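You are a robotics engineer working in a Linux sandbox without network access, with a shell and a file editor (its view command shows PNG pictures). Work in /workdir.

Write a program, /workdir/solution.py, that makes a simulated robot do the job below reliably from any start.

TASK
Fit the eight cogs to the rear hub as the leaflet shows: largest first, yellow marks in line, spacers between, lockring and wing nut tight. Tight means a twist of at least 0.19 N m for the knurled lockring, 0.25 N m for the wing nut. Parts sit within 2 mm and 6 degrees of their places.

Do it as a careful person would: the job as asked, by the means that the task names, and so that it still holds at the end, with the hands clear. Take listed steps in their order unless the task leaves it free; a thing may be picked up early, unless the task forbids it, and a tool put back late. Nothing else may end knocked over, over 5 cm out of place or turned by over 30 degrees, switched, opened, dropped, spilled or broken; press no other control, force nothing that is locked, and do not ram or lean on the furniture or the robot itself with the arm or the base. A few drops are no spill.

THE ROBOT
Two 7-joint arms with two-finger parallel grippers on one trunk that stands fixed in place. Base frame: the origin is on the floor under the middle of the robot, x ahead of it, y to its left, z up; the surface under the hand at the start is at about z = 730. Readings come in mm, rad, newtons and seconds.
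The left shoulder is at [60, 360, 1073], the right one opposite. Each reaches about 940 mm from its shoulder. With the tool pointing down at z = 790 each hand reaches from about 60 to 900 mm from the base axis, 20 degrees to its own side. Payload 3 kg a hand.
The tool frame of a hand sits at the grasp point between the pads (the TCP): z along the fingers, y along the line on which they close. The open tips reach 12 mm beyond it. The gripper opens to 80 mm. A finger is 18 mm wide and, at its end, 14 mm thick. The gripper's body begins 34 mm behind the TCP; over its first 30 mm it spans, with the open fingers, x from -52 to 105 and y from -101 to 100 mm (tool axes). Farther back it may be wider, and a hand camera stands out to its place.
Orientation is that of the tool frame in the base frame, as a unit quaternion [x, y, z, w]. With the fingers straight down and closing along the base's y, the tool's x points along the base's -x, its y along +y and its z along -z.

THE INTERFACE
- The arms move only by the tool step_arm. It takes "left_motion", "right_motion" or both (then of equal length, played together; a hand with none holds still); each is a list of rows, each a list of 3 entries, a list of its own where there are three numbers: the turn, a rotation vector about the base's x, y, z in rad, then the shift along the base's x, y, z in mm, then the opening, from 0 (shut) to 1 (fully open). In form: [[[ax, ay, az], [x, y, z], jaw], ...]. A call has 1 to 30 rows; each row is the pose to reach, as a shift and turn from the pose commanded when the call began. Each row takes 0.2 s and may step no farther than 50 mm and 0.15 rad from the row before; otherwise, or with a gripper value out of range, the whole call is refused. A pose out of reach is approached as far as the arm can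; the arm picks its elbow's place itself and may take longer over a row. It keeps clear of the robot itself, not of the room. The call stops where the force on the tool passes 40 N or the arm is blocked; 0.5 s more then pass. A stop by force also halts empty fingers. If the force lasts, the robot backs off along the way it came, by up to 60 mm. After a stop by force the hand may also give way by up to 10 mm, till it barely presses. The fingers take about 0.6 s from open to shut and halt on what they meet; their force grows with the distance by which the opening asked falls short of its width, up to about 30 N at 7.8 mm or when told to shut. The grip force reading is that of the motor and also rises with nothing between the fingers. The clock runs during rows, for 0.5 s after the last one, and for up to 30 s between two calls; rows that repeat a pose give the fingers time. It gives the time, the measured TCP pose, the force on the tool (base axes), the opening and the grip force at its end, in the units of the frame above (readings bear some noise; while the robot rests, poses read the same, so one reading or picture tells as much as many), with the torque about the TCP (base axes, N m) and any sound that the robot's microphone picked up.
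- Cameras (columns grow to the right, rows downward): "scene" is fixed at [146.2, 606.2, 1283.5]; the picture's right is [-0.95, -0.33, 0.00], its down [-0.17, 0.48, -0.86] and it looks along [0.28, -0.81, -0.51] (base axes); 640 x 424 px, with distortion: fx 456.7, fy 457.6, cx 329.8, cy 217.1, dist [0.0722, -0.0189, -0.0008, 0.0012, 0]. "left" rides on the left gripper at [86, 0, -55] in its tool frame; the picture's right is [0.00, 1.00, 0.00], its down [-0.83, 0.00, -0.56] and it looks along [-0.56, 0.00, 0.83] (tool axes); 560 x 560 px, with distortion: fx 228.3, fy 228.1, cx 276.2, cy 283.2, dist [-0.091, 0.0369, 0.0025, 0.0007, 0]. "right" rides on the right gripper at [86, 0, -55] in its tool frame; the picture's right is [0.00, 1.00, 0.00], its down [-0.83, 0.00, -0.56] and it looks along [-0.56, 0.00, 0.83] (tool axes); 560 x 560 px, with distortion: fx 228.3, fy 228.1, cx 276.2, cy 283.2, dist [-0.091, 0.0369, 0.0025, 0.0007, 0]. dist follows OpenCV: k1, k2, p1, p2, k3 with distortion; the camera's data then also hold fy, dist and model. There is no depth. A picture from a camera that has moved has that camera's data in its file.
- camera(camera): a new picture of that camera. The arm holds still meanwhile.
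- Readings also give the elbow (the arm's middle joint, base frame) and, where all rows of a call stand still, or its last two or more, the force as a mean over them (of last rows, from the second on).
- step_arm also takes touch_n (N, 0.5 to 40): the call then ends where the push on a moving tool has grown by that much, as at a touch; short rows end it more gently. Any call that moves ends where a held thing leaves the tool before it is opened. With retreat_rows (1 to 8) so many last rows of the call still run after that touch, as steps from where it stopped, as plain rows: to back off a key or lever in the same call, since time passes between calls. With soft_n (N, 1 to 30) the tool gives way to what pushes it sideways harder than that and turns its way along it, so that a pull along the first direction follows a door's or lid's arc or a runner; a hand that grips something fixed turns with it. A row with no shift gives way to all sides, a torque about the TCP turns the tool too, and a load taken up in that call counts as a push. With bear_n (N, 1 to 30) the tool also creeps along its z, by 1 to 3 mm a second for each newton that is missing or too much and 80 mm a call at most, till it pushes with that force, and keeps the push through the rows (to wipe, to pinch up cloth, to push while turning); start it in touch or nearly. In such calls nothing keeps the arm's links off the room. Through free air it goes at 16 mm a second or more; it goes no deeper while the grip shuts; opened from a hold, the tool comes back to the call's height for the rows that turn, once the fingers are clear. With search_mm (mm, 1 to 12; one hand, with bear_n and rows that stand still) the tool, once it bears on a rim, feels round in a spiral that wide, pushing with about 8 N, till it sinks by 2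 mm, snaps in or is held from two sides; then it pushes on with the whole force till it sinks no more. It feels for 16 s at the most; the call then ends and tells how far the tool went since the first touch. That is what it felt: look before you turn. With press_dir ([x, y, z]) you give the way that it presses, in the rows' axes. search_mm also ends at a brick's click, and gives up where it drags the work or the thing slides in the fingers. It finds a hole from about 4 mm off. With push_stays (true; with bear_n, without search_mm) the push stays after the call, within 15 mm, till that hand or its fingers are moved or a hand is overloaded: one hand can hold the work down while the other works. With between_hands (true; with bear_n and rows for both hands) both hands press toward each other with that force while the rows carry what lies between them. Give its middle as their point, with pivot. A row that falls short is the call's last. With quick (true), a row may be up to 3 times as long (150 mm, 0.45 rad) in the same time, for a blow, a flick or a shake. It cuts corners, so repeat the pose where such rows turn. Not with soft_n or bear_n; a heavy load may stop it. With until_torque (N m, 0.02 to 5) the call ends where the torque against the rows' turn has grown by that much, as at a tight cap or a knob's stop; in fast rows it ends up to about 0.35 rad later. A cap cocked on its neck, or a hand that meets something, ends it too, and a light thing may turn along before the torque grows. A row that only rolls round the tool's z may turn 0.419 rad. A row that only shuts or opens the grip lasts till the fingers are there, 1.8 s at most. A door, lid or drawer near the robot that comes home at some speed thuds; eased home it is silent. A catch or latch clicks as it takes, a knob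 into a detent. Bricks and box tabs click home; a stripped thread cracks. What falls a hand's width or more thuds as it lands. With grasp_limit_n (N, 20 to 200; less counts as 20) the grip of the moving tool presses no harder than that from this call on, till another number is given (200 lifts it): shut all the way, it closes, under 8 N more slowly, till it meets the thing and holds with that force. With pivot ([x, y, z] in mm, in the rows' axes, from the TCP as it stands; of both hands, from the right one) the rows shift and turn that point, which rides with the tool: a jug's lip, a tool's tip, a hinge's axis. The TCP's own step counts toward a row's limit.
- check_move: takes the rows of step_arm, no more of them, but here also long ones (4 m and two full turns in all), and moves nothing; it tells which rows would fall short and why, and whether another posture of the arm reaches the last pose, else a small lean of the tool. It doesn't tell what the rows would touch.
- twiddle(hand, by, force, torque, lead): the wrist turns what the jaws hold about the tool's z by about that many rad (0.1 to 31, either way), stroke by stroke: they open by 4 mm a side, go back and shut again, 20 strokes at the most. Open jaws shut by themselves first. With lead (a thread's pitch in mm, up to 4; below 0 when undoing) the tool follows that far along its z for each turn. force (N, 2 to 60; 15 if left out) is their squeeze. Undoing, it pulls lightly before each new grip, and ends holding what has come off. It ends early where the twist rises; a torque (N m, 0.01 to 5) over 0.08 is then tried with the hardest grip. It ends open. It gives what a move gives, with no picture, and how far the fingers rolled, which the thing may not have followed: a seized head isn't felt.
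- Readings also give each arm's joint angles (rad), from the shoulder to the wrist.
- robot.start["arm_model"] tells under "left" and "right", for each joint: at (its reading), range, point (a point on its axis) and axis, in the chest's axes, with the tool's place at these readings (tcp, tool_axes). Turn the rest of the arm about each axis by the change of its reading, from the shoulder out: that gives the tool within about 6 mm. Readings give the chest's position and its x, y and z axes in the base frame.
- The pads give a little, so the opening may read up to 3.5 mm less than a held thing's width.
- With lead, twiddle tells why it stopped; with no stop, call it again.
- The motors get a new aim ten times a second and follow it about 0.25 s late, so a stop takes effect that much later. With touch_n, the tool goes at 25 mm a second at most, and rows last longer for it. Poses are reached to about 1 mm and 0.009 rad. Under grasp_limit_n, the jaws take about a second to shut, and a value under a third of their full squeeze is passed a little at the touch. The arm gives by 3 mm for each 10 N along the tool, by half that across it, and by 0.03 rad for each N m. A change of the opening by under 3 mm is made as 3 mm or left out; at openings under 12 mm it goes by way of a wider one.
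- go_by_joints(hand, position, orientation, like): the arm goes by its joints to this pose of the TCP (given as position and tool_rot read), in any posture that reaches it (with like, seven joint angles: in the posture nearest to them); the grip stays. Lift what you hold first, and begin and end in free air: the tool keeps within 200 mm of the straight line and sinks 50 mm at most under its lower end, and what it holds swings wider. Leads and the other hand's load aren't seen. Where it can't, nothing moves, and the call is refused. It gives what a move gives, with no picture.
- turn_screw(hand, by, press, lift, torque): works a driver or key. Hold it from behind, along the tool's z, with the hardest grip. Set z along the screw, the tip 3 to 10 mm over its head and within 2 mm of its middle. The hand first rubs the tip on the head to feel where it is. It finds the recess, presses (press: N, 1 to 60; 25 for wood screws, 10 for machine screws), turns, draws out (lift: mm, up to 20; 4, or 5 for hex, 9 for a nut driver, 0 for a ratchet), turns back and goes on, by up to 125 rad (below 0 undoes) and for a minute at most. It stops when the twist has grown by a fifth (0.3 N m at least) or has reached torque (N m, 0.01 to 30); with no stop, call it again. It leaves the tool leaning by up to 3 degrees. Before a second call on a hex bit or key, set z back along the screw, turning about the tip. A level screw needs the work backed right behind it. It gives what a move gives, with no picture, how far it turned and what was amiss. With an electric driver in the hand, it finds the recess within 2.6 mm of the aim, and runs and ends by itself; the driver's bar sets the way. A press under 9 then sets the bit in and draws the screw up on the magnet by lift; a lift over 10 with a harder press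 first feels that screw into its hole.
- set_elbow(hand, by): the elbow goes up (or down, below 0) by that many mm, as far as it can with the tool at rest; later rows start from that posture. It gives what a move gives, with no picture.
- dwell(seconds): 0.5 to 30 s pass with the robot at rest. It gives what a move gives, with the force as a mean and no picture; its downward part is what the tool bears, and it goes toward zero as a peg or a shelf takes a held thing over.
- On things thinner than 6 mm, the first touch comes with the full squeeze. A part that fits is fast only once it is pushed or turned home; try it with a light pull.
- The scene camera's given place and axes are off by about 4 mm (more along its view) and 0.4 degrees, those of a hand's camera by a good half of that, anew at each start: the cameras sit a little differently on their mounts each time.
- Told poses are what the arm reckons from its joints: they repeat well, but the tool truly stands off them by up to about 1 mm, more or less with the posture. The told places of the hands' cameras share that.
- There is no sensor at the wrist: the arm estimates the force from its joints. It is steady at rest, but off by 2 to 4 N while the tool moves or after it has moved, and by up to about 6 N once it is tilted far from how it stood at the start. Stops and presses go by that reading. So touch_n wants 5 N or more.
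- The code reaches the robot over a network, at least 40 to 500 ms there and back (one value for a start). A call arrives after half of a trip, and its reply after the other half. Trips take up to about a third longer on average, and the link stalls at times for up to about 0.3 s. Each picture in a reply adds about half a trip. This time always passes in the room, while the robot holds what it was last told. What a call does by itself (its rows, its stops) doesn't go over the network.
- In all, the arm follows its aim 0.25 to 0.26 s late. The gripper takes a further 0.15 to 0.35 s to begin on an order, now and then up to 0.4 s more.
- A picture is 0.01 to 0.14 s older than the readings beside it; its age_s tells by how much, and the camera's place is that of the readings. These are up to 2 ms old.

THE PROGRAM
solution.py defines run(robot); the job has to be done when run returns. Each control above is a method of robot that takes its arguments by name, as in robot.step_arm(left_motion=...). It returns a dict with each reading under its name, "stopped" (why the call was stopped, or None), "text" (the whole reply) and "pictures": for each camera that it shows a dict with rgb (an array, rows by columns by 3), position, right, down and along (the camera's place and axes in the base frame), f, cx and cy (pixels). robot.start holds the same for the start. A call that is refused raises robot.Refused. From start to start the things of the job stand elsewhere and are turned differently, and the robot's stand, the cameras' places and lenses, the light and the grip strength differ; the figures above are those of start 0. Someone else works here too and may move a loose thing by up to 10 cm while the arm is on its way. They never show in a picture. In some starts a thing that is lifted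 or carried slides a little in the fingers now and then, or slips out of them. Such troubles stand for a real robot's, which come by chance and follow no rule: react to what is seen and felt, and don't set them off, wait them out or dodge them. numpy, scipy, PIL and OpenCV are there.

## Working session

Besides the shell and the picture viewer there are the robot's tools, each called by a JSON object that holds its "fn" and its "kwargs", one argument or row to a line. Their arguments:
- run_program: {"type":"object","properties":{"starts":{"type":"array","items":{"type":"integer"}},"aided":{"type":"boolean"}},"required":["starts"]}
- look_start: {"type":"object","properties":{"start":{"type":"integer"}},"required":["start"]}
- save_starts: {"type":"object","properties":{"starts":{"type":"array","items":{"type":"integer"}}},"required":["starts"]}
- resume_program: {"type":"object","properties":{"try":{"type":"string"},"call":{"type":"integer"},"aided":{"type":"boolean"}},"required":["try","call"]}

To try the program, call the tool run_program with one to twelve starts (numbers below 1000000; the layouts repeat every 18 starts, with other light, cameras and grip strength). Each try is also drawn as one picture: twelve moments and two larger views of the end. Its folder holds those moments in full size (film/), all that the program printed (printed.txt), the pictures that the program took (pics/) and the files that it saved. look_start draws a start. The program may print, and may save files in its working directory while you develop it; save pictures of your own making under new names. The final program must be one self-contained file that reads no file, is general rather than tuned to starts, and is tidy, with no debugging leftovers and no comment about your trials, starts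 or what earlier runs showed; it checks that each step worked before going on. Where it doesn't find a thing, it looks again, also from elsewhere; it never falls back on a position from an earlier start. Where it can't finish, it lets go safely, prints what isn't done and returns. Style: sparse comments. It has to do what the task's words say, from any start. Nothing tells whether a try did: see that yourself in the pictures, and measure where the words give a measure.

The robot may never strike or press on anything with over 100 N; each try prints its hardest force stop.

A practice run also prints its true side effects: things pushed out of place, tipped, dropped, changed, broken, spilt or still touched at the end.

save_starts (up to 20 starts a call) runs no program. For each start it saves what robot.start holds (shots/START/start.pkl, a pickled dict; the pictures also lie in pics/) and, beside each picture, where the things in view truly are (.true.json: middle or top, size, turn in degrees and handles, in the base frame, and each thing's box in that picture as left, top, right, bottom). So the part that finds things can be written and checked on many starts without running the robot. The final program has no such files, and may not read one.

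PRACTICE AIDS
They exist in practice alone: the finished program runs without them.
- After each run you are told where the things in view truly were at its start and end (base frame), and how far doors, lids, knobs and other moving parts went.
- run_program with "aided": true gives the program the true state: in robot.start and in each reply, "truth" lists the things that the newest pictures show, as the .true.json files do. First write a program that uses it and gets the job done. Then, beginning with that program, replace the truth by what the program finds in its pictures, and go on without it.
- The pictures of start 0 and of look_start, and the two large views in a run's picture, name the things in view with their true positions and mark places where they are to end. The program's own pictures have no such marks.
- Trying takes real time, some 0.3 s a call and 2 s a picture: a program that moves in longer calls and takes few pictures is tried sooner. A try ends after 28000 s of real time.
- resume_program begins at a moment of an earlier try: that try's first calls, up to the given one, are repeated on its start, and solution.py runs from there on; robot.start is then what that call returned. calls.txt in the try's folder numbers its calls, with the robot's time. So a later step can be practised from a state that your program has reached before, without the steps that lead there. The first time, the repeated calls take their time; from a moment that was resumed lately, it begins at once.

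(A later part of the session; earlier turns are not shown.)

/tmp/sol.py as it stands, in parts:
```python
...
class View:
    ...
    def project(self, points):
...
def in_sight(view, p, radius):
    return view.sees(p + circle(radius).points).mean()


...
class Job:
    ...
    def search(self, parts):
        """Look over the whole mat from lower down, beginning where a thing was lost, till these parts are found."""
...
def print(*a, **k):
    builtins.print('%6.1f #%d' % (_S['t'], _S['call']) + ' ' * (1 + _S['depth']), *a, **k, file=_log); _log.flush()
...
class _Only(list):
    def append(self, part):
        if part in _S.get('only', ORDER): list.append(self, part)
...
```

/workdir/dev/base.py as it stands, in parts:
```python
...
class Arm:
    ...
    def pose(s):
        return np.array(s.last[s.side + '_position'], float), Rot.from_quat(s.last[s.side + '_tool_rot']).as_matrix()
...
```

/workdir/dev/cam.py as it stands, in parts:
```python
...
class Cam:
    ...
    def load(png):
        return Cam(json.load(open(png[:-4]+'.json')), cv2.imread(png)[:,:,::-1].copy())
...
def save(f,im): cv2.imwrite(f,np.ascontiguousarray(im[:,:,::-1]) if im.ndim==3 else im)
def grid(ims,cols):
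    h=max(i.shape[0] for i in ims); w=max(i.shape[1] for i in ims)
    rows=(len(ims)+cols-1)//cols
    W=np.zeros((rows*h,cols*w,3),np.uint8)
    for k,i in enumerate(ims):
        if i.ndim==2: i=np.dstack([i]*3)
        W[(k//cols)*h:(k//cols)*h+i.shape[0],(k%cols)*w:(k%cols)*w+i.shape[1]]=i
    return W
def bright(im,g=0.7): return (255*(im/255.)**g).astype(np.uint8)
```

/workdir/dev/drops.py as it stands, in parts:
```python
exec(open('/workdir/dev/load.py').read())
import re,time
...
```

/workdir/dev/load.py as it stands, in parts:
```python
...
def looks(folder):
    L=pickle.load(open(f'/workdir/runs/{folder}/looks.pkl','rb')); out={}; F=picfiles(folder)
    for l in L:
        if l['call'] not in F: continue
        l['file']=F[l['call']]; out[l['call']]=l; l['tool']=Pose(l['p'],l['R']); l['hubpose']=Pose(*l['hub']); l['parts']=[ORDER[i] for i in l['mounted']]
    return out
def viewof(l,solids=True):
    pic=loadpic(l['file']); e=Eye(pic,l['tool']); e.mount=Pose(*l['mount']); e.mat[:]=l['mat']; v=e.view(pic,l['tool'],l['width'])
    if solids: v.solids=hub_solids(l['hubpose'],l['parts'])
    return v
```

View /workdir/runs/037_start105/film.png

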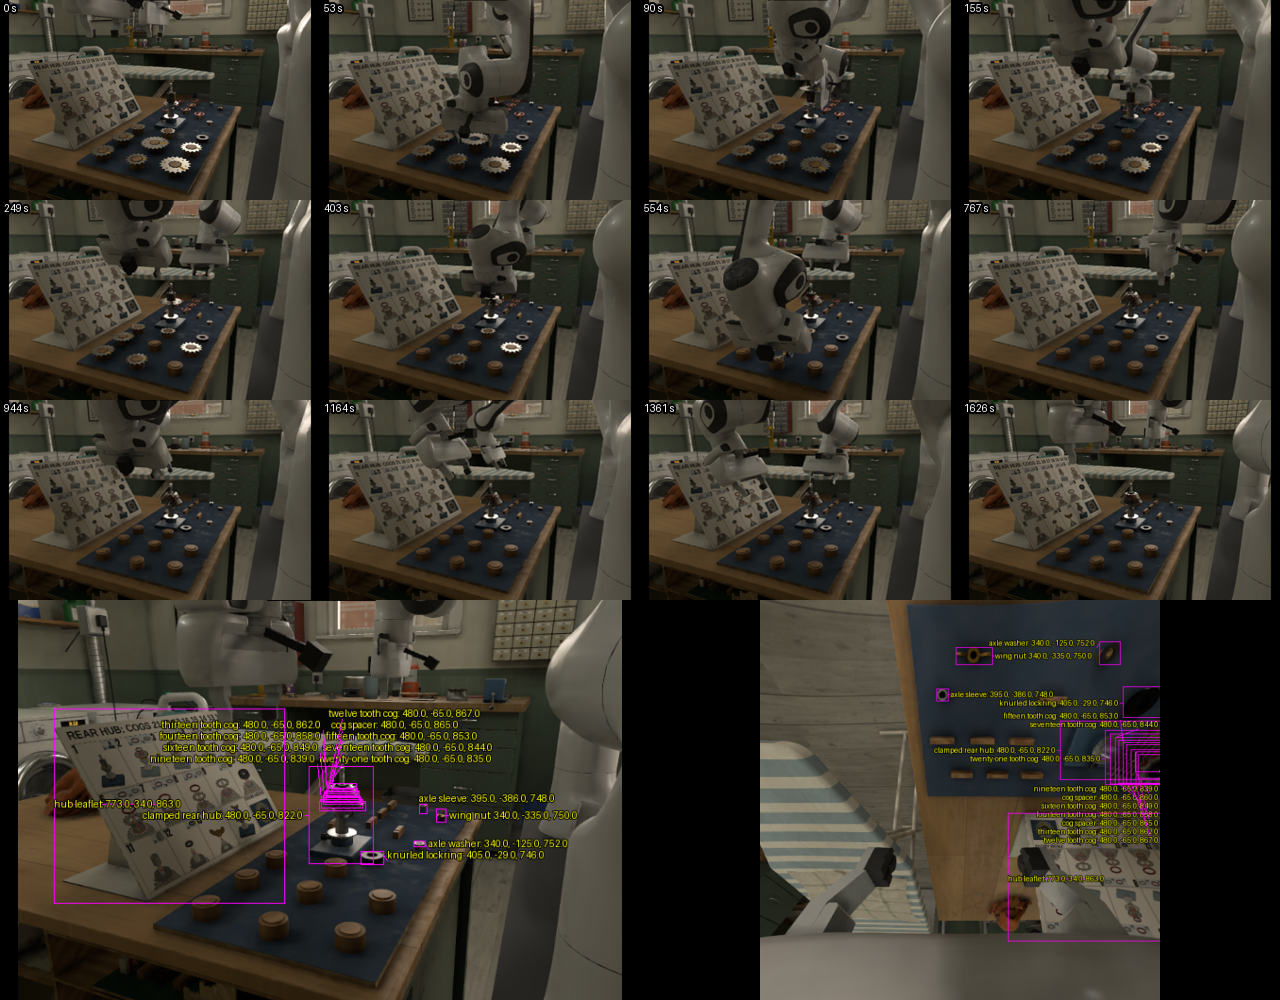

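```bash
cd /workdir; dev/lg 037_start106 548 590 200 | head -70; ls runs/037_start106/pics | awk -F_ '$1>=556 && $1<=600' | grep png | tr '\n' ' '; ls runs/037_start106
```

```text
1106.6 #548 . r 1 581.7 -60.5 934.2 y-0.1 t0.2 w 31.0 g 0.1 F [0.2, -1.3, -1.5] Tz -0.04 q7 0.6 
1106.6 #548 > is_on washer
1106.6 #548 > see_on_hub right washer
1110.0 #549 . r 13 580.6 -184.9 950.8 y-89.9 t34.0 w 79.4 g 0.0 F [0.7, 0.4, -0.2] Tz 0.0 q7 1.2 
1111.4 #550 . r 3 579.8 -186.6 916.0 y-89.9 t34.0 w 79.4 g 0.0 F [-0.5, -0.3, -0.6] Tz -0.02 q7 1.1 
1111.4 #551 < spot_hub True P(581.7 -60.8 870.5 y178.8 l0.0) agree 0.34
1111.4 #551 CHECK washer 0.67 dz 0.2 []
1111.4 #551 < see_on_hub P(581.7 -60.9 891.7 y178.8 l0.0)
1111.4 #551 < is_on True
1111.4 #551 ========= wing nut real 8664
1113.5 #552 . r 1 579.6 -186.2 930.3 y-89.8 t34.1 w 35.3 g 0.0 F [-0.7, -0.9, -1.4] Tz -0.11 q7 1.1 
1115.2 #553 . r 5 440.1 -332.9 949.8 y-88.2 t20.0 w 35.3 g 0.2 F [-1.1, -0.6, 0.0] Tz -0.02 q7 1.1 
1117.3 #554 . r 6 439.7 -332.8 797.5 y-87.6 t19.6 w 35.3 g 0.0 F [-0.3, -1.6, 0.1] Tz -0.02 q7 0.7 
1117.3 #555 pin wing nut 0.77 P(440.9 -334.6 745.0 y-90.6 l0.0) true []
1117.3 #555 < approach Grip(right 440.9 -335.5 756.0 y-90.6 t20.0 ((20, 11.0), 0))
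1120.5 #556 . r 9 441.3 -335.5 755.8 y-90.3 t20.1 w 35.3 g 0.0 F [-0.5, -0.6, -0.1] Tz -0.02 q7 0.6 {touch_n: 8} 
1122.7 #557 . r 3 441.2 -335.6 755.7 y-90.5 t20.0 w 19.2 g 18.4 F [-0.5, -0.4, -1.0] Tz 0.02 q7 0.6 {grasp_limit_n: 20} 
1124.1 #558 . r 3 441.2 -335.6 755.7 y-90.5 t20.0 w 19.2 g 30.9 F [-0.6, -0.6, -0.8] Tz 0.03 q7 0.6 {grasp_limit_n: 200} 
1125.7 #559 . r 4 441.1 -335.2 771.8 y-90.5 t20.0 w 19.2 g 31.2 F [-1.3, -1.4, -2.2] Tz -0.05 q7 0.6 
1127.4 #560 . r 4 440.3 -335.6 941.6 y-90.8 t19.8 w 8.6 g 0.0 F [0.1, -1.1, -0.1] Tz -0.13 q7 1.1 [heard: thud, STOP 4 (right hand): the held thing left the tool]
1127.4 #560 ! line_up it slipped out of the fingers
1127.4 #560 ! thread_on it slipped out of the fingers
1127.4 #560 ! mount it slipped out of the fingers
1127.4 #560 wing nut: it slipped out of the fingers
1129.0 #561 . l 3 580.4 227.7 980.1 y90.1 t34.3 w 79.9 g 0.0 F [-1.7, -0.7, 0.5] Tz 0.19 q7 1.1 
1130.0 #562 . l 1 580.4 227.7 980.0 y90.1 t34.3 w 79.9 g 0.0 F [-1.6, -0.7, 0.6] Tz 0.19 q7 1.1 
1131.8 #563 . r 3 440.3 -335.6 941.5 y-90.7 t20.0 w 21.1 g 0.1 F [0.1, -0.9, -0.4] Tz -0.14 q7 1.1 
1132.8 #564 . r 1 440.3 -335.8 950.2 y-90.7 t20.0 w 21.1 g 0.0 F [-0.5, -0.5, -0.9] Tz -0.11 q7 1.1 
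1132.8 #564 > search [wing nut]
1136.2 #565 . r 12 498.0 -375.2 949.4 y0.0 t33.9 w 21.1 g 0.0 F [1.1, -0.5, 0.2] Tz -0.01 q7 0.0 
1137.8 #566 . r 4 497.9 -375.8 870.9 y-0.2 t33.8 w 21.1 g 0.0 F [-0.7, 0.8, -1.0] Tz -0.07 q7 0.0 
1139.5 #568 . r 2 498.2 -375.6 929.3 y-0.2 t33.8 w 21.1 g 0.1 F [1.0, -1.3, -0.5] Tz -0.03 q7 0.0 
1140.7 #569 . r 2 497.5 -296.6 950.8 y0.2 t33.9 w 21.1 g 0.0 F [1.0, -2.0, 0.0] Tz -0.12 q7 0.1 
1142.3 #570 . r 4 498.2 -294.6 869.6 y0.1 t34.0 w 21.1 g 0.0 F [-0.2, -1.2, 1.0] Tz -0.09 q7 0.1 
1142.3 #571 > take_stock [v,v] [[308,608],[-485,-185]] [wing nut]
1142.3 #571 < take_stock None 
1144.6 #572 . r 2 498.3 -295.3 929.7 y0.1 t33.8 w 21.1 g 0.0 F [0.3, 0.7, -0.8] Tz -0.02 q7 0.1 
1146.0 #573 . r 3 497.8 -385.7 950.9 y-0.2 t34.0 w 21.1 g 0.0 F [-0.4, -1.7, -1.1] Tz 0.0 q7 -0.0 
1147.5 #574 . r 4 498.4 -385.9 869.0 y0.2 t34.2 w 21.1 g 0.0 F [1.1, -0.8, 1.2] Tz -0.08 q7 -0.0 
1149.2 #576 . r 2 497.9 -385.6 930.4 y0.2 t34.1 w 21.1 g 0.0 F [0.6, -0.2, -0.3] Tz 0.01 q7 -0.0 
1150.4 #577 . r 2 498.7 -305.9 950.0 y-0.0 t34.4 w 21.1 g 0.0 F [-0.7, -1.0, 0.2] Tz -0.15 q7 0.1 
1152.0 #578 . r 4 497.3 -306.7 869.9 y-0.4 t33.8 w 21.1 g 0.1 F [0.3, -0.8, 0.3] Tz -0.11 q7 0.1 
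1152.0 #579 > take_stock [v,v] [[308,608],[-496,-196]] [wing nut]
1152.0 #579 < take_stock None 
1154.2 #580 . r 2 497.7 -306.8 930.4 y-0.5 t33.6 w 21.1 g 0.2 F [-0.3, -0.3, -0.4] Tz -0.07 q7 0.1 
1156.0 #581 . r 5 661.9 -385.6 950.1 y0.2 t34.2 w 21.1 g 0.1 F [0.8, -0.6, 0.9] Tz -0.01 q7 0.0 
1157.6 #582 . r 4 662.2 -385.8 869.9 y0.1 t34.0 w 21.1 g 0.0 F [-0.6, -0.9, -0.3] Tz -0.02 q7 0.0 
1159.3 #584 . r 2 661.7 -386.3 930.0 y0.1 t33.9 w 21.1 g 0.1 F [0.2, 0.0, 0.2] Tz -0.06 q7 0.0 
1160.5 #585 . r 2 662.3 -306.2 949.6 y-0.1 t34.1 w 21.1 g 0.0 F [-0.2, -0.6, -0.1] Tz -0.11 q7 0.1 
1162.1 #586 . r 4 662.0 -305.3 870.3 y0.1 t33.8 w 21.1 g 0.1 F [1.5, 0.6, -0.2] Tz 0.09 q7 0.1 
1162.1 #587 > take_stock [v,v] [[472,772],[-496,-196]] [wing nut]
1162.1 #587 < take_stock None 
1164.2 #588 . r 2 662.2 -305.8 929.6 y0.1 t33.8 w 21.1 g 0.1 F [0.7, -0.1, 0.1] Tz -0.06 q7 0.1 
1166.0 #589 . r 5 497.7 -197.6 950.2 y0.0 t33.9 w 21.1 g 0.0 F [1.8, -1.3, 0.3] Tz -0.05 q7 0.3 
1167.6 #590 . r 4 498.1 -196.7 869.9 y0.0 t34.1 w 21.1 g 0.0 F [-0.5, -0.5, 0.3] Tz -0.07 q7 0.3 
560_left.png 565_left.png 572_left.png 574_left.png 582_left.png 587_right.png 596_right.png 598_right.png calls.txt
film
film.png
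log.txt
looks.pkl
pics
printed.txt
solution.py
```

```bash
cd /workdir; cat dev/load.py; cat src/z_log.py
```

```text
import glob,sys,pickle,json,os
sys.path.insert(0,'/workdir/dev')
for _f in sorted(glob.glob('/workdir/src/[a-y]_*.py')): exec(compile(open(_f).read(),_f,'exec'))
from cam import save,grid,bright
np.set_printoptions(suppress=True,linewidth=200,precision=2)
STARTS=(18,20,21,22,24,26,29,31,34,35)
COGT={21:(-35,215,-80),19:(-140,310,-115),17:(80,215,-60),16:(80,320,-105),15:(-148,200,-90),14:(-35,325,-70),13:(80,120,-125),12:(-35,112,-75)}
SP=[(-80,-125),(70,-125),(-5,-165),(70,-205),(-5,-245),(70,-285),(-5,-325)]
def loadpic(png):
    d=json.load(open(png[:-4]+'.json')); d['rgb']=cv2.imread(png)[:,:,::-1].copy(); return d
def start_eyes(n):
    st=pickle.load(open(f'/workdir/shots/{n%18}/start.pkl','rb'))
    return st,{s:Eye(st['pictures'][s],Pose(st[s+'_position'],Rotation.from_quat(st[s+'_tool_rot']).as_matrix())) for s in('left','right')}
def dataset(n):
    d=pickle.load(open(f'/workdir/runs/018_start{n}/views.pkl','rb')); st,eyes=start_eyes(n); d['eyes']=eyes; d['q']={}
    for s,e in eyes.items():
        V=[v for v in d['views'] if v['side']==s]
        d['q'][s]=e.calibrate([v['pic'] for v in V[:3]],V[0]['width'])
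    d['V']=[eyes[v['side']].view(v['pic'],toolof(v['pic'],v['side']),v['width']) for v in d['views']]
    for s,e in eyes.items(): e.mat[:]=mat_tint([v for v,u in zip(d['V'],d['views']) if u['side']==s][:1],d['H'])
    return d
def overlay(view,placed,up=Z,scale=3,pad=12,box=None,g=0.6):
    uv,n,w=trace(view,placed,up)
    lo=np.clip(uv.min(0)-pad,0,540).astype(int); hi=np.clip(uv.max(0)+pad,20,560).astype(int)
    if box is not None: m=np.clip((lo+hi)//2,box//2,560-box//2); lo,hi=m-box//2,m+box//2
    im=cv2.resize(bright(view.rgb[lo[1]:hi[1],lo[0]:hi[0]],g),None,fx=scale,fy=scale,interpolation=cv2.INTER_CUBIC)
    for a,ww in zip(uv,w): cv2.circle(im,tuple(((a-lo+.5)*scale).astype(int).tolist()),1,(0,255,0) if ww>0.3 else (255,0,255) if ww>0 else (0,0,255),-1)
    return im

_a=np.radians(34.18); MOUNT=Pose([85.7,0,-55.1],np.array([[0,1,0],[-np.cos(_a),0,-np.sin(_a)],[-np.sin(_a),0,np.cos(_a)]]).T)
def campose(p): return Pose(p['position'],Rotation.from_matrix(np.array([p['right'],p['down'],p['along']],float).T).as_matrix())
def toolof(pic,side): return (campose(pic)@MOUNT.inverse()).moved([0.8,0.4,1.35] if side=='right' else [0,0,-0.2])
def runeyes(folder):
    eyes={}
    for s in('left','right'):
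        p=loadpic(f'{folder}/pics/000_{s}.png'); eyes[s]=Eye(p,toolof(p,s)); eyes[s].q=eyes[s].calibrate([p],80); eyes[s].mat[:]=(-0.31,0.03)
    return eyes
def picfiles(folder):
    calls=[int(l.split()[0]) for l in open(f'/workdir/runs/{folder}/calls.txt') if 'camera' in l]
    files=sorted((f for f in glob.glob(f'/workdir/runs/{folder}/pics/*.png') if not os.path.basename(f).startswith('000')),key=lambda f:int(os.path.basename(f).split('_')[0]))
    return dict(zip(calls[::-1],files[::-1]))
def looks(folder):
    L=pickle.load(open(f'/workdir/runs/{folder}/looks.pkl','rb')); out={}; F=picfiles(folder)
    for l in L:
        if l['call'] not in F: continue
        l['file']=F[l['call']]; out[l['call']]=l; l['tool']=Pose(l['p'],l['R']); l['hubpose']=Pose(*l['hub']); l['parts']=[ORDER[i] for i in l['mounted']]
    return out
def viewof(l,solids=True):
    pic=loadpic(l['file']); e=Eye(pic,l['tool']); e.mount=Pose(*l['mount']); e.mat[:]=l['mat']; v=e.view(pic,l['tool'],l['width'])
    if solids: v.solids=hub_solids(l['hubpose'],l['parts'])
    return v


# ================================================================ dev
import pickle, time, traceback, builtins, functools
np.set_printoptions(suppress=True, linewidth=250, precision=1)
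_log = open('log.txt', 'w')
_S = dict(call=0, t=0.0, depth=0, truth={}, part=None, job=None)
_looks = []
_T0 = time.time()
def print(*a, **k):
    builtins.print('%6.1f #%d' % (_S['t'], _S['call']) + ' ' * (1 + _S['depth']), *a, **k, file=_log); _log.flush()
def _fmt(v):
    if isinstance(v, Pose): return 'P(%.1f %.1f %.1f y%.1f l%.1f)' % (*v.p, v.yaw, lean(v.R))
    if isinstance(v, Part): return v.name
    if isinstance(v, Arm): return v.side
    if isinstance(v, Grip): return 'Grip(%s %s %s)' % (v.arm.side, _tool(v.tool), v.choice[1:])
    if isinstance(v, View): return 'v'
    if isinstance(v, (float, np.floating)): return '%.2f' % v
    if isinstance(v, (list, tuple)): return '[' + ','.join(_fmt(x) for x in v[:6]) + ']'
    if callable(v): return 'f'
    return str(v)
def _tool(t):
    s, y = lean_and_yaw(t.R); return '%.1f %.1f %.1f y%.1f t%.1f' % (*t.p, y, np.degrees(np.linalg.norm(s)))
NAMES = {21: 'twenty-one', 19: 'nineteen', 17: 'seventeen', 16: 'sixteen', 15: 'fifteen', 14: 'fourteen', 13: 'thirteen', 12: 'twelve'}
def _key(part): return NAMES[part.teeth] if part.teeth else 'spacer' if part in SPACERS else part.name.split()[-1]
def _true(part, near=None):
    c = [t for t in _S.get('now', []) if _key(part) in t['name']]
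    if near is not None: c = sorted(c, key=lambda t: np.linalg.norm(np.array(t['centre']) - near))[:1]
    return [(t['centre'], t['yaw'], t['tilt']) for t in c]
class _Robot:
    def __init__(s, r): s.r, s.start, s.Refused = r, r.start, r.Refused
    def __getattr__(s, name):
        def call(**k):
            _S['call'] += 1
            try: o = getattr(s.r, name)(**k)
            except s.r.Refused as e:
                print('REFUSED', name, str(e)[:200]); raise
            _S['t'] = o.get('time_s', _S['t'])
            if 'truth' in o: _S['now'] = o['truth']
            if name != 'camera':
                opts = {a: b for a, b in k.items() if not a.endswith('motion')}
                for side in ('left', 'right'):
                    if side + '_motion' in k or k.get('hand') == side or name == 'dwell' and side == 'right':
                        t = Pose(o[side + '_position'], Rotation.from_quat(o[side + '_tool_rot']).as_matrix())
                        notes = [l[:150] for l in o['text'].split('\n') if l and not l.startswith(('left_', 'right_', 'time', 'chest', 'truth', 'left joints', 'right joints'))]
                        print('.', side[0], name[:4], len(k.get(side + '_motion', [])), _tool(t), 'w', o[side + '_width'], 'g', o[side + '_finger_force'], 'F', o[side + '_ft_force'], 'Tz', o[side + '_wrist_torque'][2],
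                              'q', ' '.join('%.1f' % q for q in o[side + '_joint angles']), opts or '', notes or '')
            if _S['t'] > _S.get('limit', 1e9):
                _S['limit'] = 1e9; raise TimeoutError
            return o
        return call
def _trace(cls, name, after=None):
    f = getattr(cls, name)
    @functools.wraps(f)
    def g(self, *a, **k):
        t = time.process_time()
        print('>', name, *map(_fmt, a)); _S['depth'] += 1
        try: r = f(self, *a, **k)
        except Setback as e:
            _S['depth'] -= 1; print('!', name, e); raise
        _S['depth'] -= 1
        print('<', name, _fmt(r), 'cpu %.1f' % (time.process_time() - t), *([after(self, r, *a)] if after else []))
        return r
    setattr(cls, name, g)
_look = Arm.look
def _look2(self):
    v = _look(self); j = _S['job']
    _looks.append(dict(call=_S['call'], side=self.side, p=self.tool.p, R=self.tool.R, width=self.width, mount=(self.eye.mount.p, self.eye.mount.R), mat=self.eye.mat.copy(),
                       hub=(j.hub.p, j.hub.R), mounted=[ORDER.index(p) for p in j.mounted], part=_S['part'], truth=_S.get('now'), by=[f.name for f in traceback.extract_stack()[-9:-1] if f.name not in ('g', 'look')]))
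    pickle.dump(_looks, open('looks.pkl', 'wb'))
    print('look', self.side); return v
Arm.look = _look2
_pin = pin_down
def pin_down(view, part, pose, reach=3.0):
    q, p = _pin(view, part, pose, reach)
    if reach != 3.0: print('pin', part.name, '%.2f' % q, _fmt(p), 'true', _true(part, p.p))
    return q, p
_cal = Eye.calibrate
def _cal2(self, *a):
    _cal(self, *a); print('calibrate', self.mount.p - self.told.p)
Eye.calibrate = _cal2
def _stock(j, r, *a): return ' '.join('%s:%.2f(%.0f %.0f %.0f)' % (p.name[:2] + p.name[-1], j.clarity.get(p, 0), *j.places[p].p) for p in a[2] if p in j.places)
#EXP
for _n in 'survey find_stripe search approach take line_up thread_on hand_over screw_down put_back see_on_hub is_on tap_down screw_further lower_pinched mount'.split() + globals().get('MORE', []):
    if hasattr(Job, _n): _trace(Job, _n)
_trace(Job, 'spot_hub', lambda j, r, v, *a: '%s agree %.2f' % (_fmt(j.hub), agreement(v[0], hub_edges(j.mounted), j.hub)))
_trace(Job, 'take_stock', _stock)
_trace(Job, 'in_hand', lambda j, r, v, part, *a: r and 'q %.2f true %s' % (part.quality(v, r), _true(part, r.p)))
_trace(Job, 'deep_enough', lambda j, r, arm, part, held: _fmt(arm.tool @ held))
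_trace(Arm, 'let_go')
_fit_part = Job.fit_part
def _fit2(self, part):
    if part not in _S.get('only', ORDER): return
    _S['part'] = ORDER.index(part); print('=========', part.name, 'real %.0f' % (time.time() - _T0)); _fit_part(self, part)
Job.fit_part = _fit2
_init = Job.__init__
def _init2(self, robot): _init(self, robot); _S['job'] = self
Job.__init__ = _init2
_SLEEVES = [(309,-126),(371,99),(420,200),(653,-27),(265,-247),(578,-242),(695,-82),(658,-40),(491,113),(318,-201),(559,-31),(485,240),(516,124),(383,-237),(376,255),(395,-386),(542,93),(348,88)]
_run = run
def run(robot):
    s = [t for t in robot.start.get('truth', []) if t['name'].startswith('axle')]
    _S['layout'] = int(np.argmin([np.hypot(s[0]['centre'][0] - x, s[0]['centre'][1] - y) for x, y in _SLEEVES])) if s else -1
    print('layout', _S['layout'])
    if 'setup' in globals(): setup(_S['layout'], robot)
    try: _run(_Robot(robot))
    except TimeoutError: print('time limit')
    except Exception: print(traceback.format_exc()); builtins.print('CRASH')
    print('real %.0f' % (time.time() - _T0)); print('end')
```

```bash
cd /workdir; cat > /tmp/a.py <<'E'
exec(open('/workdir/dev/load.py').read())
L=looks('037_start106'); print(sorted(L))
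ims=[]
for c,l in L.items():
    v=viewof(l); p=np.array([474,-335,745.])
    if c>560 and in_sight(v,p,20)>0.9 and np.linalg.norm(v.pose.p-p)<260:
        uv=v.project(p[None])[0].astype(int); lo=np.clip(uv-50,0,460)
        im=cv2.resize(bright(v.rgb[lo[1]:lo[1]+100,lo[0]:lo[0]+100],0.6),None,fx=4,fy=4,interpolation=cv2.INTER_CUBIC)
        cv2.putText(im,str(c),(5,20),0,0.6,(0,255,0)); ims.append(im); print(c,v.pose.p)
import inspect; print(inspect.getsource(save),inspect.getsource(grid))
save(grid(ims[:9],3),'/tmp/o.png') if False else None
pickle.dump(ims,open('/tmp/ims.pkl','wb'))
E
python3 /tmp/a.py
```

```text
[7, 9, 11, 13, 15, 18, 29, 31, 44, 57, 66, 70, 77, 79, 88, 91, 102, 104, 113, 118, 126, 128, 137, 140, 154, 158, 162, 169, 171, 180, 183, 192, 194, 202, 205, 214, 216, 224, 227, 236, 238, 247, 250, 259, 261, 270, 273, 282, 284, 292, 295, 304, 306, 315, 318, 327, 329, 338, 343, 351, 353, 361, 364, 373, 375, 384, 389, 402, 407, 409, 414, 418, 421, 426, 433, 435, 443, 448, 456, 458, 506, 510, 517, 519, 527, 532, 540, 542, 551, 555, 567, 571, 575, 579, 583, 587, 591, 594, 597, 600, 604, 607, 610, 613, 617, 621, 625, 629, 636, 641, 644, 648, 652, 656, 660, 664, 669, 672, 676, 679, 684, 688, 691, 694, 697, 701, 705, 709, 716, 721, 724, 728, 732, 736, 740, 744, 748, 752, 756, 762, 766, 769, 772, 776, 779, 782, 785, 789, 793, 797, 801, 808, 813, 816, 820, 824, 828, 832, 836, 841, 844, 848, 851, 856, 860, 863, 866, 869, 873, 877, 881, 885, 889, 893, 897, 901, 905, 908, 911, 914, 918, 921, 924, 927, 931, 935, 939, 943, 950, 955, 958, 962, 966, 970, 974, 978, 983, 986, 990, 993, 998, 1002, 1005, 1008, 1011, 1015, 1019, 1023, 1027, 1031, 1035, 1039, 1043, 1047, 1050, 1053, 1056, 1060, 1063, 1066, 1069, 1073, 1077, 1081, 1085]
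567 [ 456.67 -375.66  959.29]
571 [ 457.19 -294.7   958.09]
575 [ 457.73 -385.99  957.64]
579 [ 456.07 -306.57  958.29]
591 [ 457.26 -196.53  958.47]
691 [ 456.4  -197.83  958.71]
705 [ 457.46 -386.66  959.27]
709 [ 457.17 -306.81  958.49]
724 [ 496.96 -345.8   958.77]
728 [ 497.26 -267.8   958.26]
732 [ 463.84 -416.3   847.16]
736 [ 473.45 -373.41  958.85]
740 [ 473.24 -294.15  957.86]
744 [ 457.76 -386.24  958.27]
748 [ 458.   -307.21  958.42]
762 [ 456.86 -197.44  958.87]
863 [ 457.46 -198.72  958.47]
877 [ 461.19 -414.13  847.71]
881 [ 470.94 -371.34  958.86]
885 [ 471.86 -291.22  957.77]
889 [ 457.36 -385.94  958.67]
893 [ 457.06 -305.2   957.97]
905 [ 458.32 -197.23  959.02]
1005 [ 457.76 -197.6   958.87]
1019 [ 462.2  -414.16  847.89]
1023 [ 471.29 -370.7   958.59]
1027 [ 471.89 -291.78  957.89]
1031 [ 457.46 -385.55  957.96]
1035 [ 457.46 -306.38  958.27]
1047 [ 458.43 -197.43  958.94]
def save(f,im): cv2.imwrite(f,np.ascontiguousarray(im[:,:,::-1]) if im.ndim==3 else im)
 def grid(ims,cols):
    h=max(i.shape[0] for i in ims); w=max(i.shape[1] for i in ims)
    rows=(len(ims)+cols-1)//cols
    W=np.zeros((rows*h,cols*w,3),np.uint8)
    for k,i in enumerate(ims):
        if i.ndim==2: i=np.dstack([i]*3)
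        W[(k//cols)*h:(k//cols)*h+i.shape[0],(k%cols)*w:(k%cols)*w+i.shape[1]]=i
    return W
```

```bash
cd /workdir; cat > /tmp/a.py <<'E'
exec(open('/workdir/dev/load.py').read())
L=looks('037_start106')
ims=[]
for c,p in ((555,(441,-335,748)),(567,0),(571,0),(591,0),(732,0),(877,0)):
    v=viewof(L[c]); p=np.array(p or (474,-335,745.))
    h=int(np.clip(45*228/np.linalg.norm(v.pose.p-p),20,110))
    uv=v.project(p[None])[0].astype(int); lo=np.clip(uv-h,0,560-2*h)
    im=cv2.resize(bright(v.rgb[lo[1]:lo[1]+2*h,lo[0]:lo[0]+2*h],0.6),(420,420),interpolation=cv2.INTER_CUBIC)
    cv2.putText(im,str(c),(5,20),0,0.6,(0,255,0)); ims.append(im)
save('/tmp/o.png',grid(ims,3))
E
python3 /tmp/a.py; grep -n "pin wing" runs/037_start106/log.txt; grep -A3 '"wing nut"' -r shots/0/pics/*scene.true.json | head -20; python3 -c "
import json,glob
for f in glob.glob('/workdir/shots/0/**/*.true.json',recursive=True):
    d=json.load(open(f))
    for t in (d if isinstance(d,list) else d.get('things',d)):
        if 'nut' in str(t)[:60] or 'lockring' in str(t)[:60]: print(t)
"
```

```text
1218:1117.3 #555    pin wing nut 0.77 P(440.9 -334.6 745.0 y-90.6 l0.0) true []
1489:1366.9 #732    pin wing nut 0.22 P(473.4 -335.1 745.0 y79.0 l0.0) true []
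1694:1573.0 #877    pin wing nut 0.25 P(473.4 -334.2 745.0 y78.0 l0.0) true []
1898:1769.0 #1019    pin wing nut 0.20 P(473.5 -335.0 745.0 y79.2 l0.0) true []
```

View /tmp/o.png

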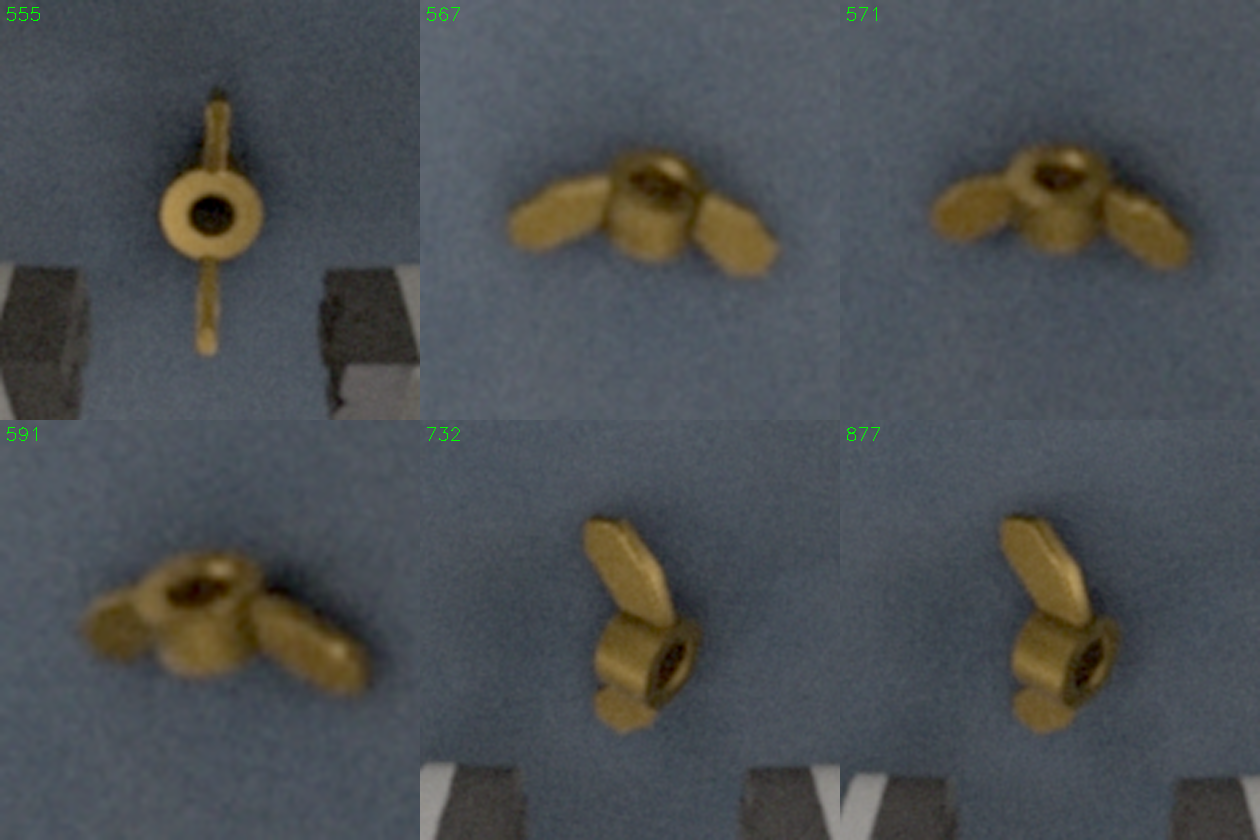

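```bash
cd /workdir; ls runs | cut -d_ -f1 | uniq -c | tr '\n' ';'; echo; for d in runs/0{19,2,30,35,37}*; do [ -f $d/log.txt ] || continue; grep -q "on purpose" $d/log.txt && continue; awk -v d=$d '/=========/{p=$4" "$5} /! mount/{if(n++<5) s=s" ["p": "$5" "$6" "$7" "$8"]"} /pin .* 0\.[0-2][0-9] P/{if(m++<2) s=s" {"p" gone}"} /Not fitted/{s=s" NOTFITTED"} /=========/{k++} END{if(k>15) print d, s}' $d/log.txt; done
```

```text
      1 002;      1 003;      1 004;      1 005;      1 006;      1 007;      4 008;      2 009;      1 010;      1 011;      1 012;      4 013;      1 014;      1 015;      1 016;      5 017;     10 018;      2 019;      1 020;      6 021;      6 022;      6 023;      5 024;      6 025;      2 026;     12 027;     12 028;     12 029;     12 030;     12 031;      1 033;     11 034;     12 035;      1 036;     12 037;
runs/026_start0  [13-tooth cog: it would not go] [13-tooth cog: it would not go] [13-tooth cog: it would not go]
runs/026_start9  [13-tooth cog: it would not go] [13-tooth cog: it slipped out of] [13-tooth cog: it would not go] [wing nut: the fingers closed to] {wing nut gone}
runs/028_start55 
runs/028_start56  [washer real: it slipped out of]
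runs/028_start57  [sleeve real: the arm was held] [sleeve real: the arm was held] [sleeve real: the arm was held] [sleeve real: the arm was held] [sleeve real: the arm was held] NOTFITTED
runs/028_start58  [17-tooth cog: it slipped out of]
runs/028_start59  {washer real gone} [washer real: the fingers did not] [washer real: it slipped out of]
runs/028_start60 
runs/028_start61  NOTFITTED
runs/028_start62  [washer real: the arm was held]
runs/028_start64 
runs/028_start67  [lockring real: it was not found]
runs/028_start69  [washer real: the arm was held]
runs/028_start70 
runs/030_start72 
runs/030_start73 
runs/030_start74  [19-tooth cog: it slipped out of] [15-tooth cog: it slipped out of]
runs/030_start75 
runs/030_start76 
runs/030_start78  [lockring real: it slipped out of]
runs/030_start79  [lockring real: it slipped out of] [sleeve real: the arm was held] [sleeve real: the arm was held] [sleeve real: the arm was held] [sleeve real: the arm was held] NOTFITTED
runs/030_start80 
runs/030_start81 
runs/030_start82 
runs/030_start83 
runs/035_start84  [lockring real: the arm was held]
runs/035_start85 
runs/035_start86 
runs/035_start87 
runs/035_start88 
runs/035_start89 
runs/035_start90  [12-tooth cog: it slipped out of] [wing nut: it slipped out of]
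runs/035_start91  [17-tooth cog: it slipped out of]
runs/035_start92 
runs/035_start93 
runs/035_start94  [19-tooth cog: it slipped out of]
runs/035_start97  [12-tooth cog: it slipped out of] [12-tooth cog: the fingers did not] [12-tooth cog: the fingers met something] [lockring real: it slipped out of] [lockring real: it was not found] NOTFITTED
runs/037_start100 
runs/037_start101 
runs/037_start102  [14-tooth cog: it slipped out of]
runs/037_start103 
runs/037_start104 
runs/037_start105  {lockring real gone} [lockring real: it was not found] [lockring real: it was not found] [lockring real: it was not found] [lockring real: it was not found] [lockring real: it was not found] NOTFITTED
runs/037_start106  [17-tooth cog: it slipped out of] [12-tooth cog: it slipped out of] [wing nut: it slipped out of] [wing nut: it was not found] [wing nut: it was not found] {wing nut gone} {wing nut gone} NOTFITTED
runs/037_start107 
runs/037_start95 
runs/037_start96 
runs/037_start98 
runs/037_start99 
```

```bash
cd /workdir; cat > /tmp/d.py <<'E'
import glob,re
for d in sorted(glob.glob('/workdir/runs/0[23]*')):
    try: L=open(d+'/log.txt').read().split('\n')
    except: continue
    hub=None; last=''
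    for i,l in enumerate(L):
        m=re.search(r'spot_hub True P\((\S+) (\S+)',l)
        if m: hub=(float(m[1]),float(m[2]))
        m=re.search(r'\. [lr] step \d+ (\S+) (\S+) (\S+)',l)
        if m: last=[float(x) for x in m.groups()]
        m=re.search(r'=====+ (.*) real',l)
        if m: part=m[1]
        if '! mount' in l and ('slipped' in l or 'purpose' in l):
            res='';
            for k in L[i+1:i+900]:
                if '=====' in k or k.endswith(' end'): break
                mm=re.search(r' pin .* (\d\.\d\d) P\((\S+) (\S+) (\S+) y\S+ l(\S+)\)',k)
                if mm and float(mm[1])>0.35: res+=' pin q%s d%.0f z%s l%s'%(mm[1],((float(mm[2])-hub[0])**2+(float(mm[3])-hub[1])**2)**.5,mm[4],mm[5]); break
                if '< is_on True' in k: res+=' ON'; break
                if 'not found' in k and 'NF' not in res: res+=' NF'
            print(d[-12:].strip('s/'),'P' if 'purpose' in l else 'n',part[:8],'from d%.0f z%.0f'%(((last[0]-hub[0])**2+(last[1]-hub[1])**2)**.5,last[2]),res)
E
python3 /tmp/d.py
```

```text
Traceback (most recent call last):
  File "/tmp/d.py", line 21, in <module>
    print(d[-12:].strip('s/'),'P' if 'purpose' in l else 'n',part[:8],'from d%.0f z%.0f'%(((last[0]-hub[0])**2+(last[1]-hub[1])**2)**.5,last[2]),res)
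                                                             ^^^^
NameError: name 'part' is not defined
```

```bash
cd /workdir; sed -i "s/hub=None; last=''/hub=(0,0); last=(0,0,0); part='?'/" /tmp/d.py; python3 /tmp/d.py
```

```text
023_start0 n ? from d506 z908  NF
024_start0 n ? from d542 z772  pin q0.75 d542 z745.0 l0.0
026_start9 n ? from d563 z911  pin q0.57 d562 z762.0 l0.0
028_start56 n washer from d482 z902  ON
028_start58 n 17-tooth from d580 z900  pin q0.90 d580 z762.0 l0.0
028_start59 n washer from d506 z902  ON
029_start0 P washer from d535 z850  pin q0.91 d536 z740.0 l0.0
029_start1 P washer from d361 z850  pin q0.90 d338 z740.0 l0.0
029_start10 P lockring from d338 z850  pin q0.85 d338 z746.0 l0.0
029_start11 P 19-tooth from d426 z850  NF
029_start2 P washer from d362 z849  pin q0.89 d361 z740.0 l0.0
029_start3 P 17-tooth from d590 z850  pin q0.91 d590 z739.8 l0.0
029_start4 P 14-tooth from d535 z850  pin q0.88 d534 z739.8 l0.0
029_start4 n 14-tooth from d460 z937  NF
029_start5 P 12-tooth from d366 z850  pin q0.86 d366 z739.8 l0.0
029_start6 P spacer 1 from d610 z850  pin q0.79 d610 z740.5 l0.0
029_start8 P sleeve from d387 z850  pin q0.73 d387 z748.0 l0.0
029_start9 P wing nut from d489 z850  NF
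030_start74 n 19-tooth from d420 z786  pin q0.84 d419 z762.0 l0.0
030_start74 n 15-tooth from d359 z920  pin q0.91 d357 z762.0 l0.0
030_start77 n 12-tooth from d508 z934  NF
030_start78 n lockring from d595 z890  ON
030_start79 n lockring from d571 z892  ON
033_start0 P 12-tooth from d499 z934  pin q0.37 d503 z864.2 l47.1
034_start1 P 15-tooth from d477 z932  pin q0.72 d478 z865.4 l46.7
034_start10 P lockring from d478 z941  pin q0.46 d374 z746.0 l0.0
034_start10 n lockring from d485 z948  NF
034_start11 P 17-tooth from d579 z820  pin q0.76 d579 z762.0 l0.0
034_start2 P spacer 1 from d493 z933  pin q0.78 d491 z866.7 l48.8
034_start3 P 17-tooth from d522 z933  pin q0.70 d526 z865.2 l47.7
034_start4 P 19-tooth from d487 z932  pin q0.76 d490 z864.9 l47.4
034_start5 P 13-tooth from d550 z932  pin q0.91 d550 z758.5 l39.0
034_start6 P 14-tooth from d584 z830  pin q0.68 d583 z762.0 l0.0
034_start8 P spacer 1 from d589 z827  pin q0.78 d588 z756.5 l0.0
034_start9 P 16-tooth from d591 z932  pin q0.89 d592 z754.1 l25.3
035_start90 n 12-tooth from d449 z932  pin q0.83 d450 z762.0 l0.0
035_start90 n wing nut from d543 z772  pin q0.77 d542 z745.0 l0.0
035_start91 n 17-tooth from d515 z934  pin q0.64 d521 z762.0 l0.0
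035_start94 n 19-tooth from d420 z933  pin q0.86 d419 z762.0 l0.0
035_start97 n 12-tooth from d638 z934  pin q0.72 d631 z739.8 l0.0
035_start97 n lockring from d577 z897  NF
037_start102 n 14-tooth from d516 z919  pin q0.86 d516 z762.0 l0.0
037_start106 n 17-tooth from d677 z917  pin q0.85 d677 z762.0 l0.0
037_start106 n 12-tooth from d549 z934  pin q0.80 d547 z762.0 l0.0
037_start106 n wing nut from d554 z942  NF
```

```bash
cd /workdir; grep -n "pin \|DROP\|! mount\|in_hand\|deep_enough\|CHECK\|tight" runs/034_start10/log.txt | cut -c1-190 | head -30; echo; grep -n "DROP" runs/029_start9/log.txt | cut -c1-250; ls runs/034_start10 runs/029_start9 runs/023_start0; ls runs/034_start10/pics runs/029_start9/pics | wc -l; python3 - <<'E'
import pickle
for d in ('034_start10','029_start9','023_start0','029_start4'):
    try:
        L=pickle.load(open(f'/workdir/runs/{d}/looks.pkl','rb'))
        for l in L[::-1]:
            t=[t for t in (l.get('truth') or []) if any(k in t['name'] for k in ('nut','lockring','fourteen'))]
            if t: print(d,l['call'],[{k:x[k] for k in x if k!='box'} for x in t]); break
    except Exception as e: print(d,e)
E
```

```text
35:  38.0 #18    pin lockring 0.81 P(340.0 34.5 746.0 y-0.0 l0.0) true []
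50:  58.3 #27     DROPPED hub lockring hub [479.4 -64.5 870.5] []
53:  58.3 #27  ! mount dropped on purpose
68:  69.4 #34    CHECK lockring 0.10 dz 2.3 []
78:  78.3 #39    CHECK lockring 0.08 dz 4.4 []
100: 105.2 #52    pin lockring 0.46 P(373.6 22.7 746.0 y-0.0 l0.0) true []
113: 118.6 #59     > in_hand v lockring P(550.2 -66.6 931.4 y0.3 l0.3) P(550.2 -66.6 940.9 y-179.7 l179.7)
114: 118.6 #59     < in_hand P(550.0 -66.2 925.3 y0.3 l0.3) cpu 0.0 q 0.55 true []
120: 121.2 #60  ! mount it slipped out of the fingers
135: 132.0 #67    CHECK lockring 0.08 dz 2.7 []
145: 140.9 #72    CHECK lockring 0.12 dz -2.0 []
239: 248.4 #140  ! mount it was not found
254: 262.0 #147    CHECK lockring 0.08 dz 3.1 []
264: 271.0 #152    CHECK lockring 0.11 dz 2.3 []
358: 373.4 #220  ! mount it was not found
373: 386.3 #227    CHECK lockring 0.10 dz 2.0 []
383: 395.2 #232    CHECK lockring 0.09 dz 2.9 []

50:  53.6 #27     DROPPED at [ 338. -353.] []
runs/023_start0:
calls.txt
film.png
log.txt
looks.pkl
printed.txt
solution.py

runs/029_start9:
calls.txt
film.png
log.txt
looks.pkl
printed.txt
solution.py

runs/034_start10:
calls.txt
film
film.png
log.txt
looks.pkl
pics
printed.txt
solution.py
127
034_start10 247 [{'name': 'fourteen tooth cog', 'centre': [445.0, 260.0, 762.0], 'size': [59.0, 60.0, 2.0], 'yaw': -70.0, 'tilt': 0, 'foot_top_z': [761.0, 763.0]}]
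029_start9 176 [{'name': 'fourteen tooth cog', 'centre': [445.0, 260.0, 762.0], 'size': [59.0, 60.0, 2.0], 'yaw': -70.0, 'tilt': 0, 'foot_top_z': [761.0, 763.0]}]
023_start0 195 [{'name': 'fourteen tooth cog', 'centre': [445.0, 160.0, 762.0], 'size': [59.0, 60.0, 2.0], 'yaw': -70.0, 'tilt': 0, 'foot_top_z': [761.0, 763.0]}]
029_start4 186 [{'name': 'fourteen tooth cog', 'centre': [463.0, 38.0, 758.0], 'size': [59.0, 60.0, 2.0], 'yaw': -87.0, 'tilt': 37, 'foot_top_z': [733.0, 782.0]}]ls: cannot access 'runs/029_start9/pics': No such file or directory
```

```bash
cd /workdir; cat > /tmp/a.py <<'E'
exec(open('/workdir/dev/load.py').read())
def crop(v,p,r=40,label=''):
    p=np.array(p,float); h=int(np.clip(r*228/np.linalg.norm(v.pose.p-p),20,130))
    uv=v.project(p[None])[0].astype(int); lo=np.clip(uv-h,0,560-2*h)
    im=cv2.resize(bright(v.rgb[lo[1]:lo[1]+2*h,lo[0]:lo[0]+2*h],0.6),(400,400),interpolation=cv2.INTER_CUBIC)
    cv2.putText(im,label,(5,20),0,0.6,(0,255,0)); return im
L=looks('034_start10'); print(sorted(L))
ims=[crop(viewof(L[18]),(340,34.5,746),label='upright'),crop(viewof(L[52]),(373.6,22.7,746),label='52'),crop(viewof(L[59]),(550,-66,928),label='59')]
for c in sorted(L):
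    if 39<c<52:
        v=viewof(L[c])
        if in_sight(v,np.array([373.6,22.7,746]),20)>0.9 and len(ims)<6: ims.append(crop(v,(373.6,22.7,746),label=str(c)))
save('/tmp/o.png',grid(ims,3))
E
python3 /tmp/a.py; dev/lg 034_start10 52 61 200
```

```text
[7, 9, 11, 13, 15, 18, 34, 39, 43, 47, 52, 59, 67, 72, 76, 80, 82, 85, 90, 94, 98, 101, 106, 110, 113, 117, 120, 124, 128, 132, 136, 140, 147, 152, 155, 159, 163, 167, 171, 175, 181, 185, 188, 191, 195, 198, 201, 204, 208, 212, 216, 220, 227, 232, 235, 239, 243, 247]
 105.2 #52 pin lockring 0.46 P(373.6 22.7 746.0 y-0.0 l0.0) true []
 105.2 #52 < approach Grip(right 373.6 22.7 755.5 y-0.0 t0.0 ((0, 9.5), 0))
 108.6 #53 . r 9 373.2 22.4 756.1 y-0.3 t0.1 w 56.0 g 0.0 F [0.4, 0.8, 0.1] Tz 0.08 q7 1.2 {touch_n: 8} 
 111.1 #54 . r 3 373.8 22.4 755.8 y-0.3 t0.5 w 39.8 g 17.4 F [0.5, 1.5, 0.0] Tz -0.03 q7 1.2 {grasp_limit_n: 20} 
 112.7 #55 . r 3 373.8 22.4 755.8 y-0.3 t0.5 w 39.5 g 35.1 F [0.6, 1.6, 0.0] Tz -0.02 q7 1.2 {grasp_limit_n: 200} 
 114.4 #56 . r 4 373.5 22.4 771.7 y-0.3 t0.5 w 39.5 g 35.0 F [-0.5, 0.9, -0.9] Tz -0.1 q7 1.2 
 116.2 #57 . r 4 373.4 22.7 940.4 y-0.3 t0.5 w 39.4 g 34.9 F [2.0, -0.3, -0.5] Tz -0.11 q7 0.9 
 118.6 #58 . r 7 550.2 -66.6 940.9 y0.3 t0.3 w 39.4 g 35.0 F [0.1, 1.4, -1.4] Tz 0.05 q7 0.6 
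 118.6 #59 < in_hand P(550.0 -66.2 925.3 y0.3 l0.3) q 0.55 true []
 118.6 #59 < spot_hub True P(479.8 -64.7 870.5 y-179.9 l0.0) agree 0.46
 121.2 #60 . r 7 480.5 -64.4 947.5 y-0.3 t0.4 w 29.8 g 0.2 F [0.2, 1.1, 0.1] Tz -0.02 q7 0.6 [heard: thud, STOP 6 (right hand): the held thing left the tool]
 121.2 #60 ! line_up it slipped out of the fingers
 121.2 #60 ! thread_on it slipped out of the fingers
 121.2 #60 ! mount it slipped out of the fingers
 121.2 #60 lockring: it slipped out of the fingers
 122.8 #61 . l 3 479.6 310.5 980.2 y-0.0 t34.0 w 80.0 g 0.1 F [1.3, 0.4, 0.0] Tz 0.17 q7 0.1 
```

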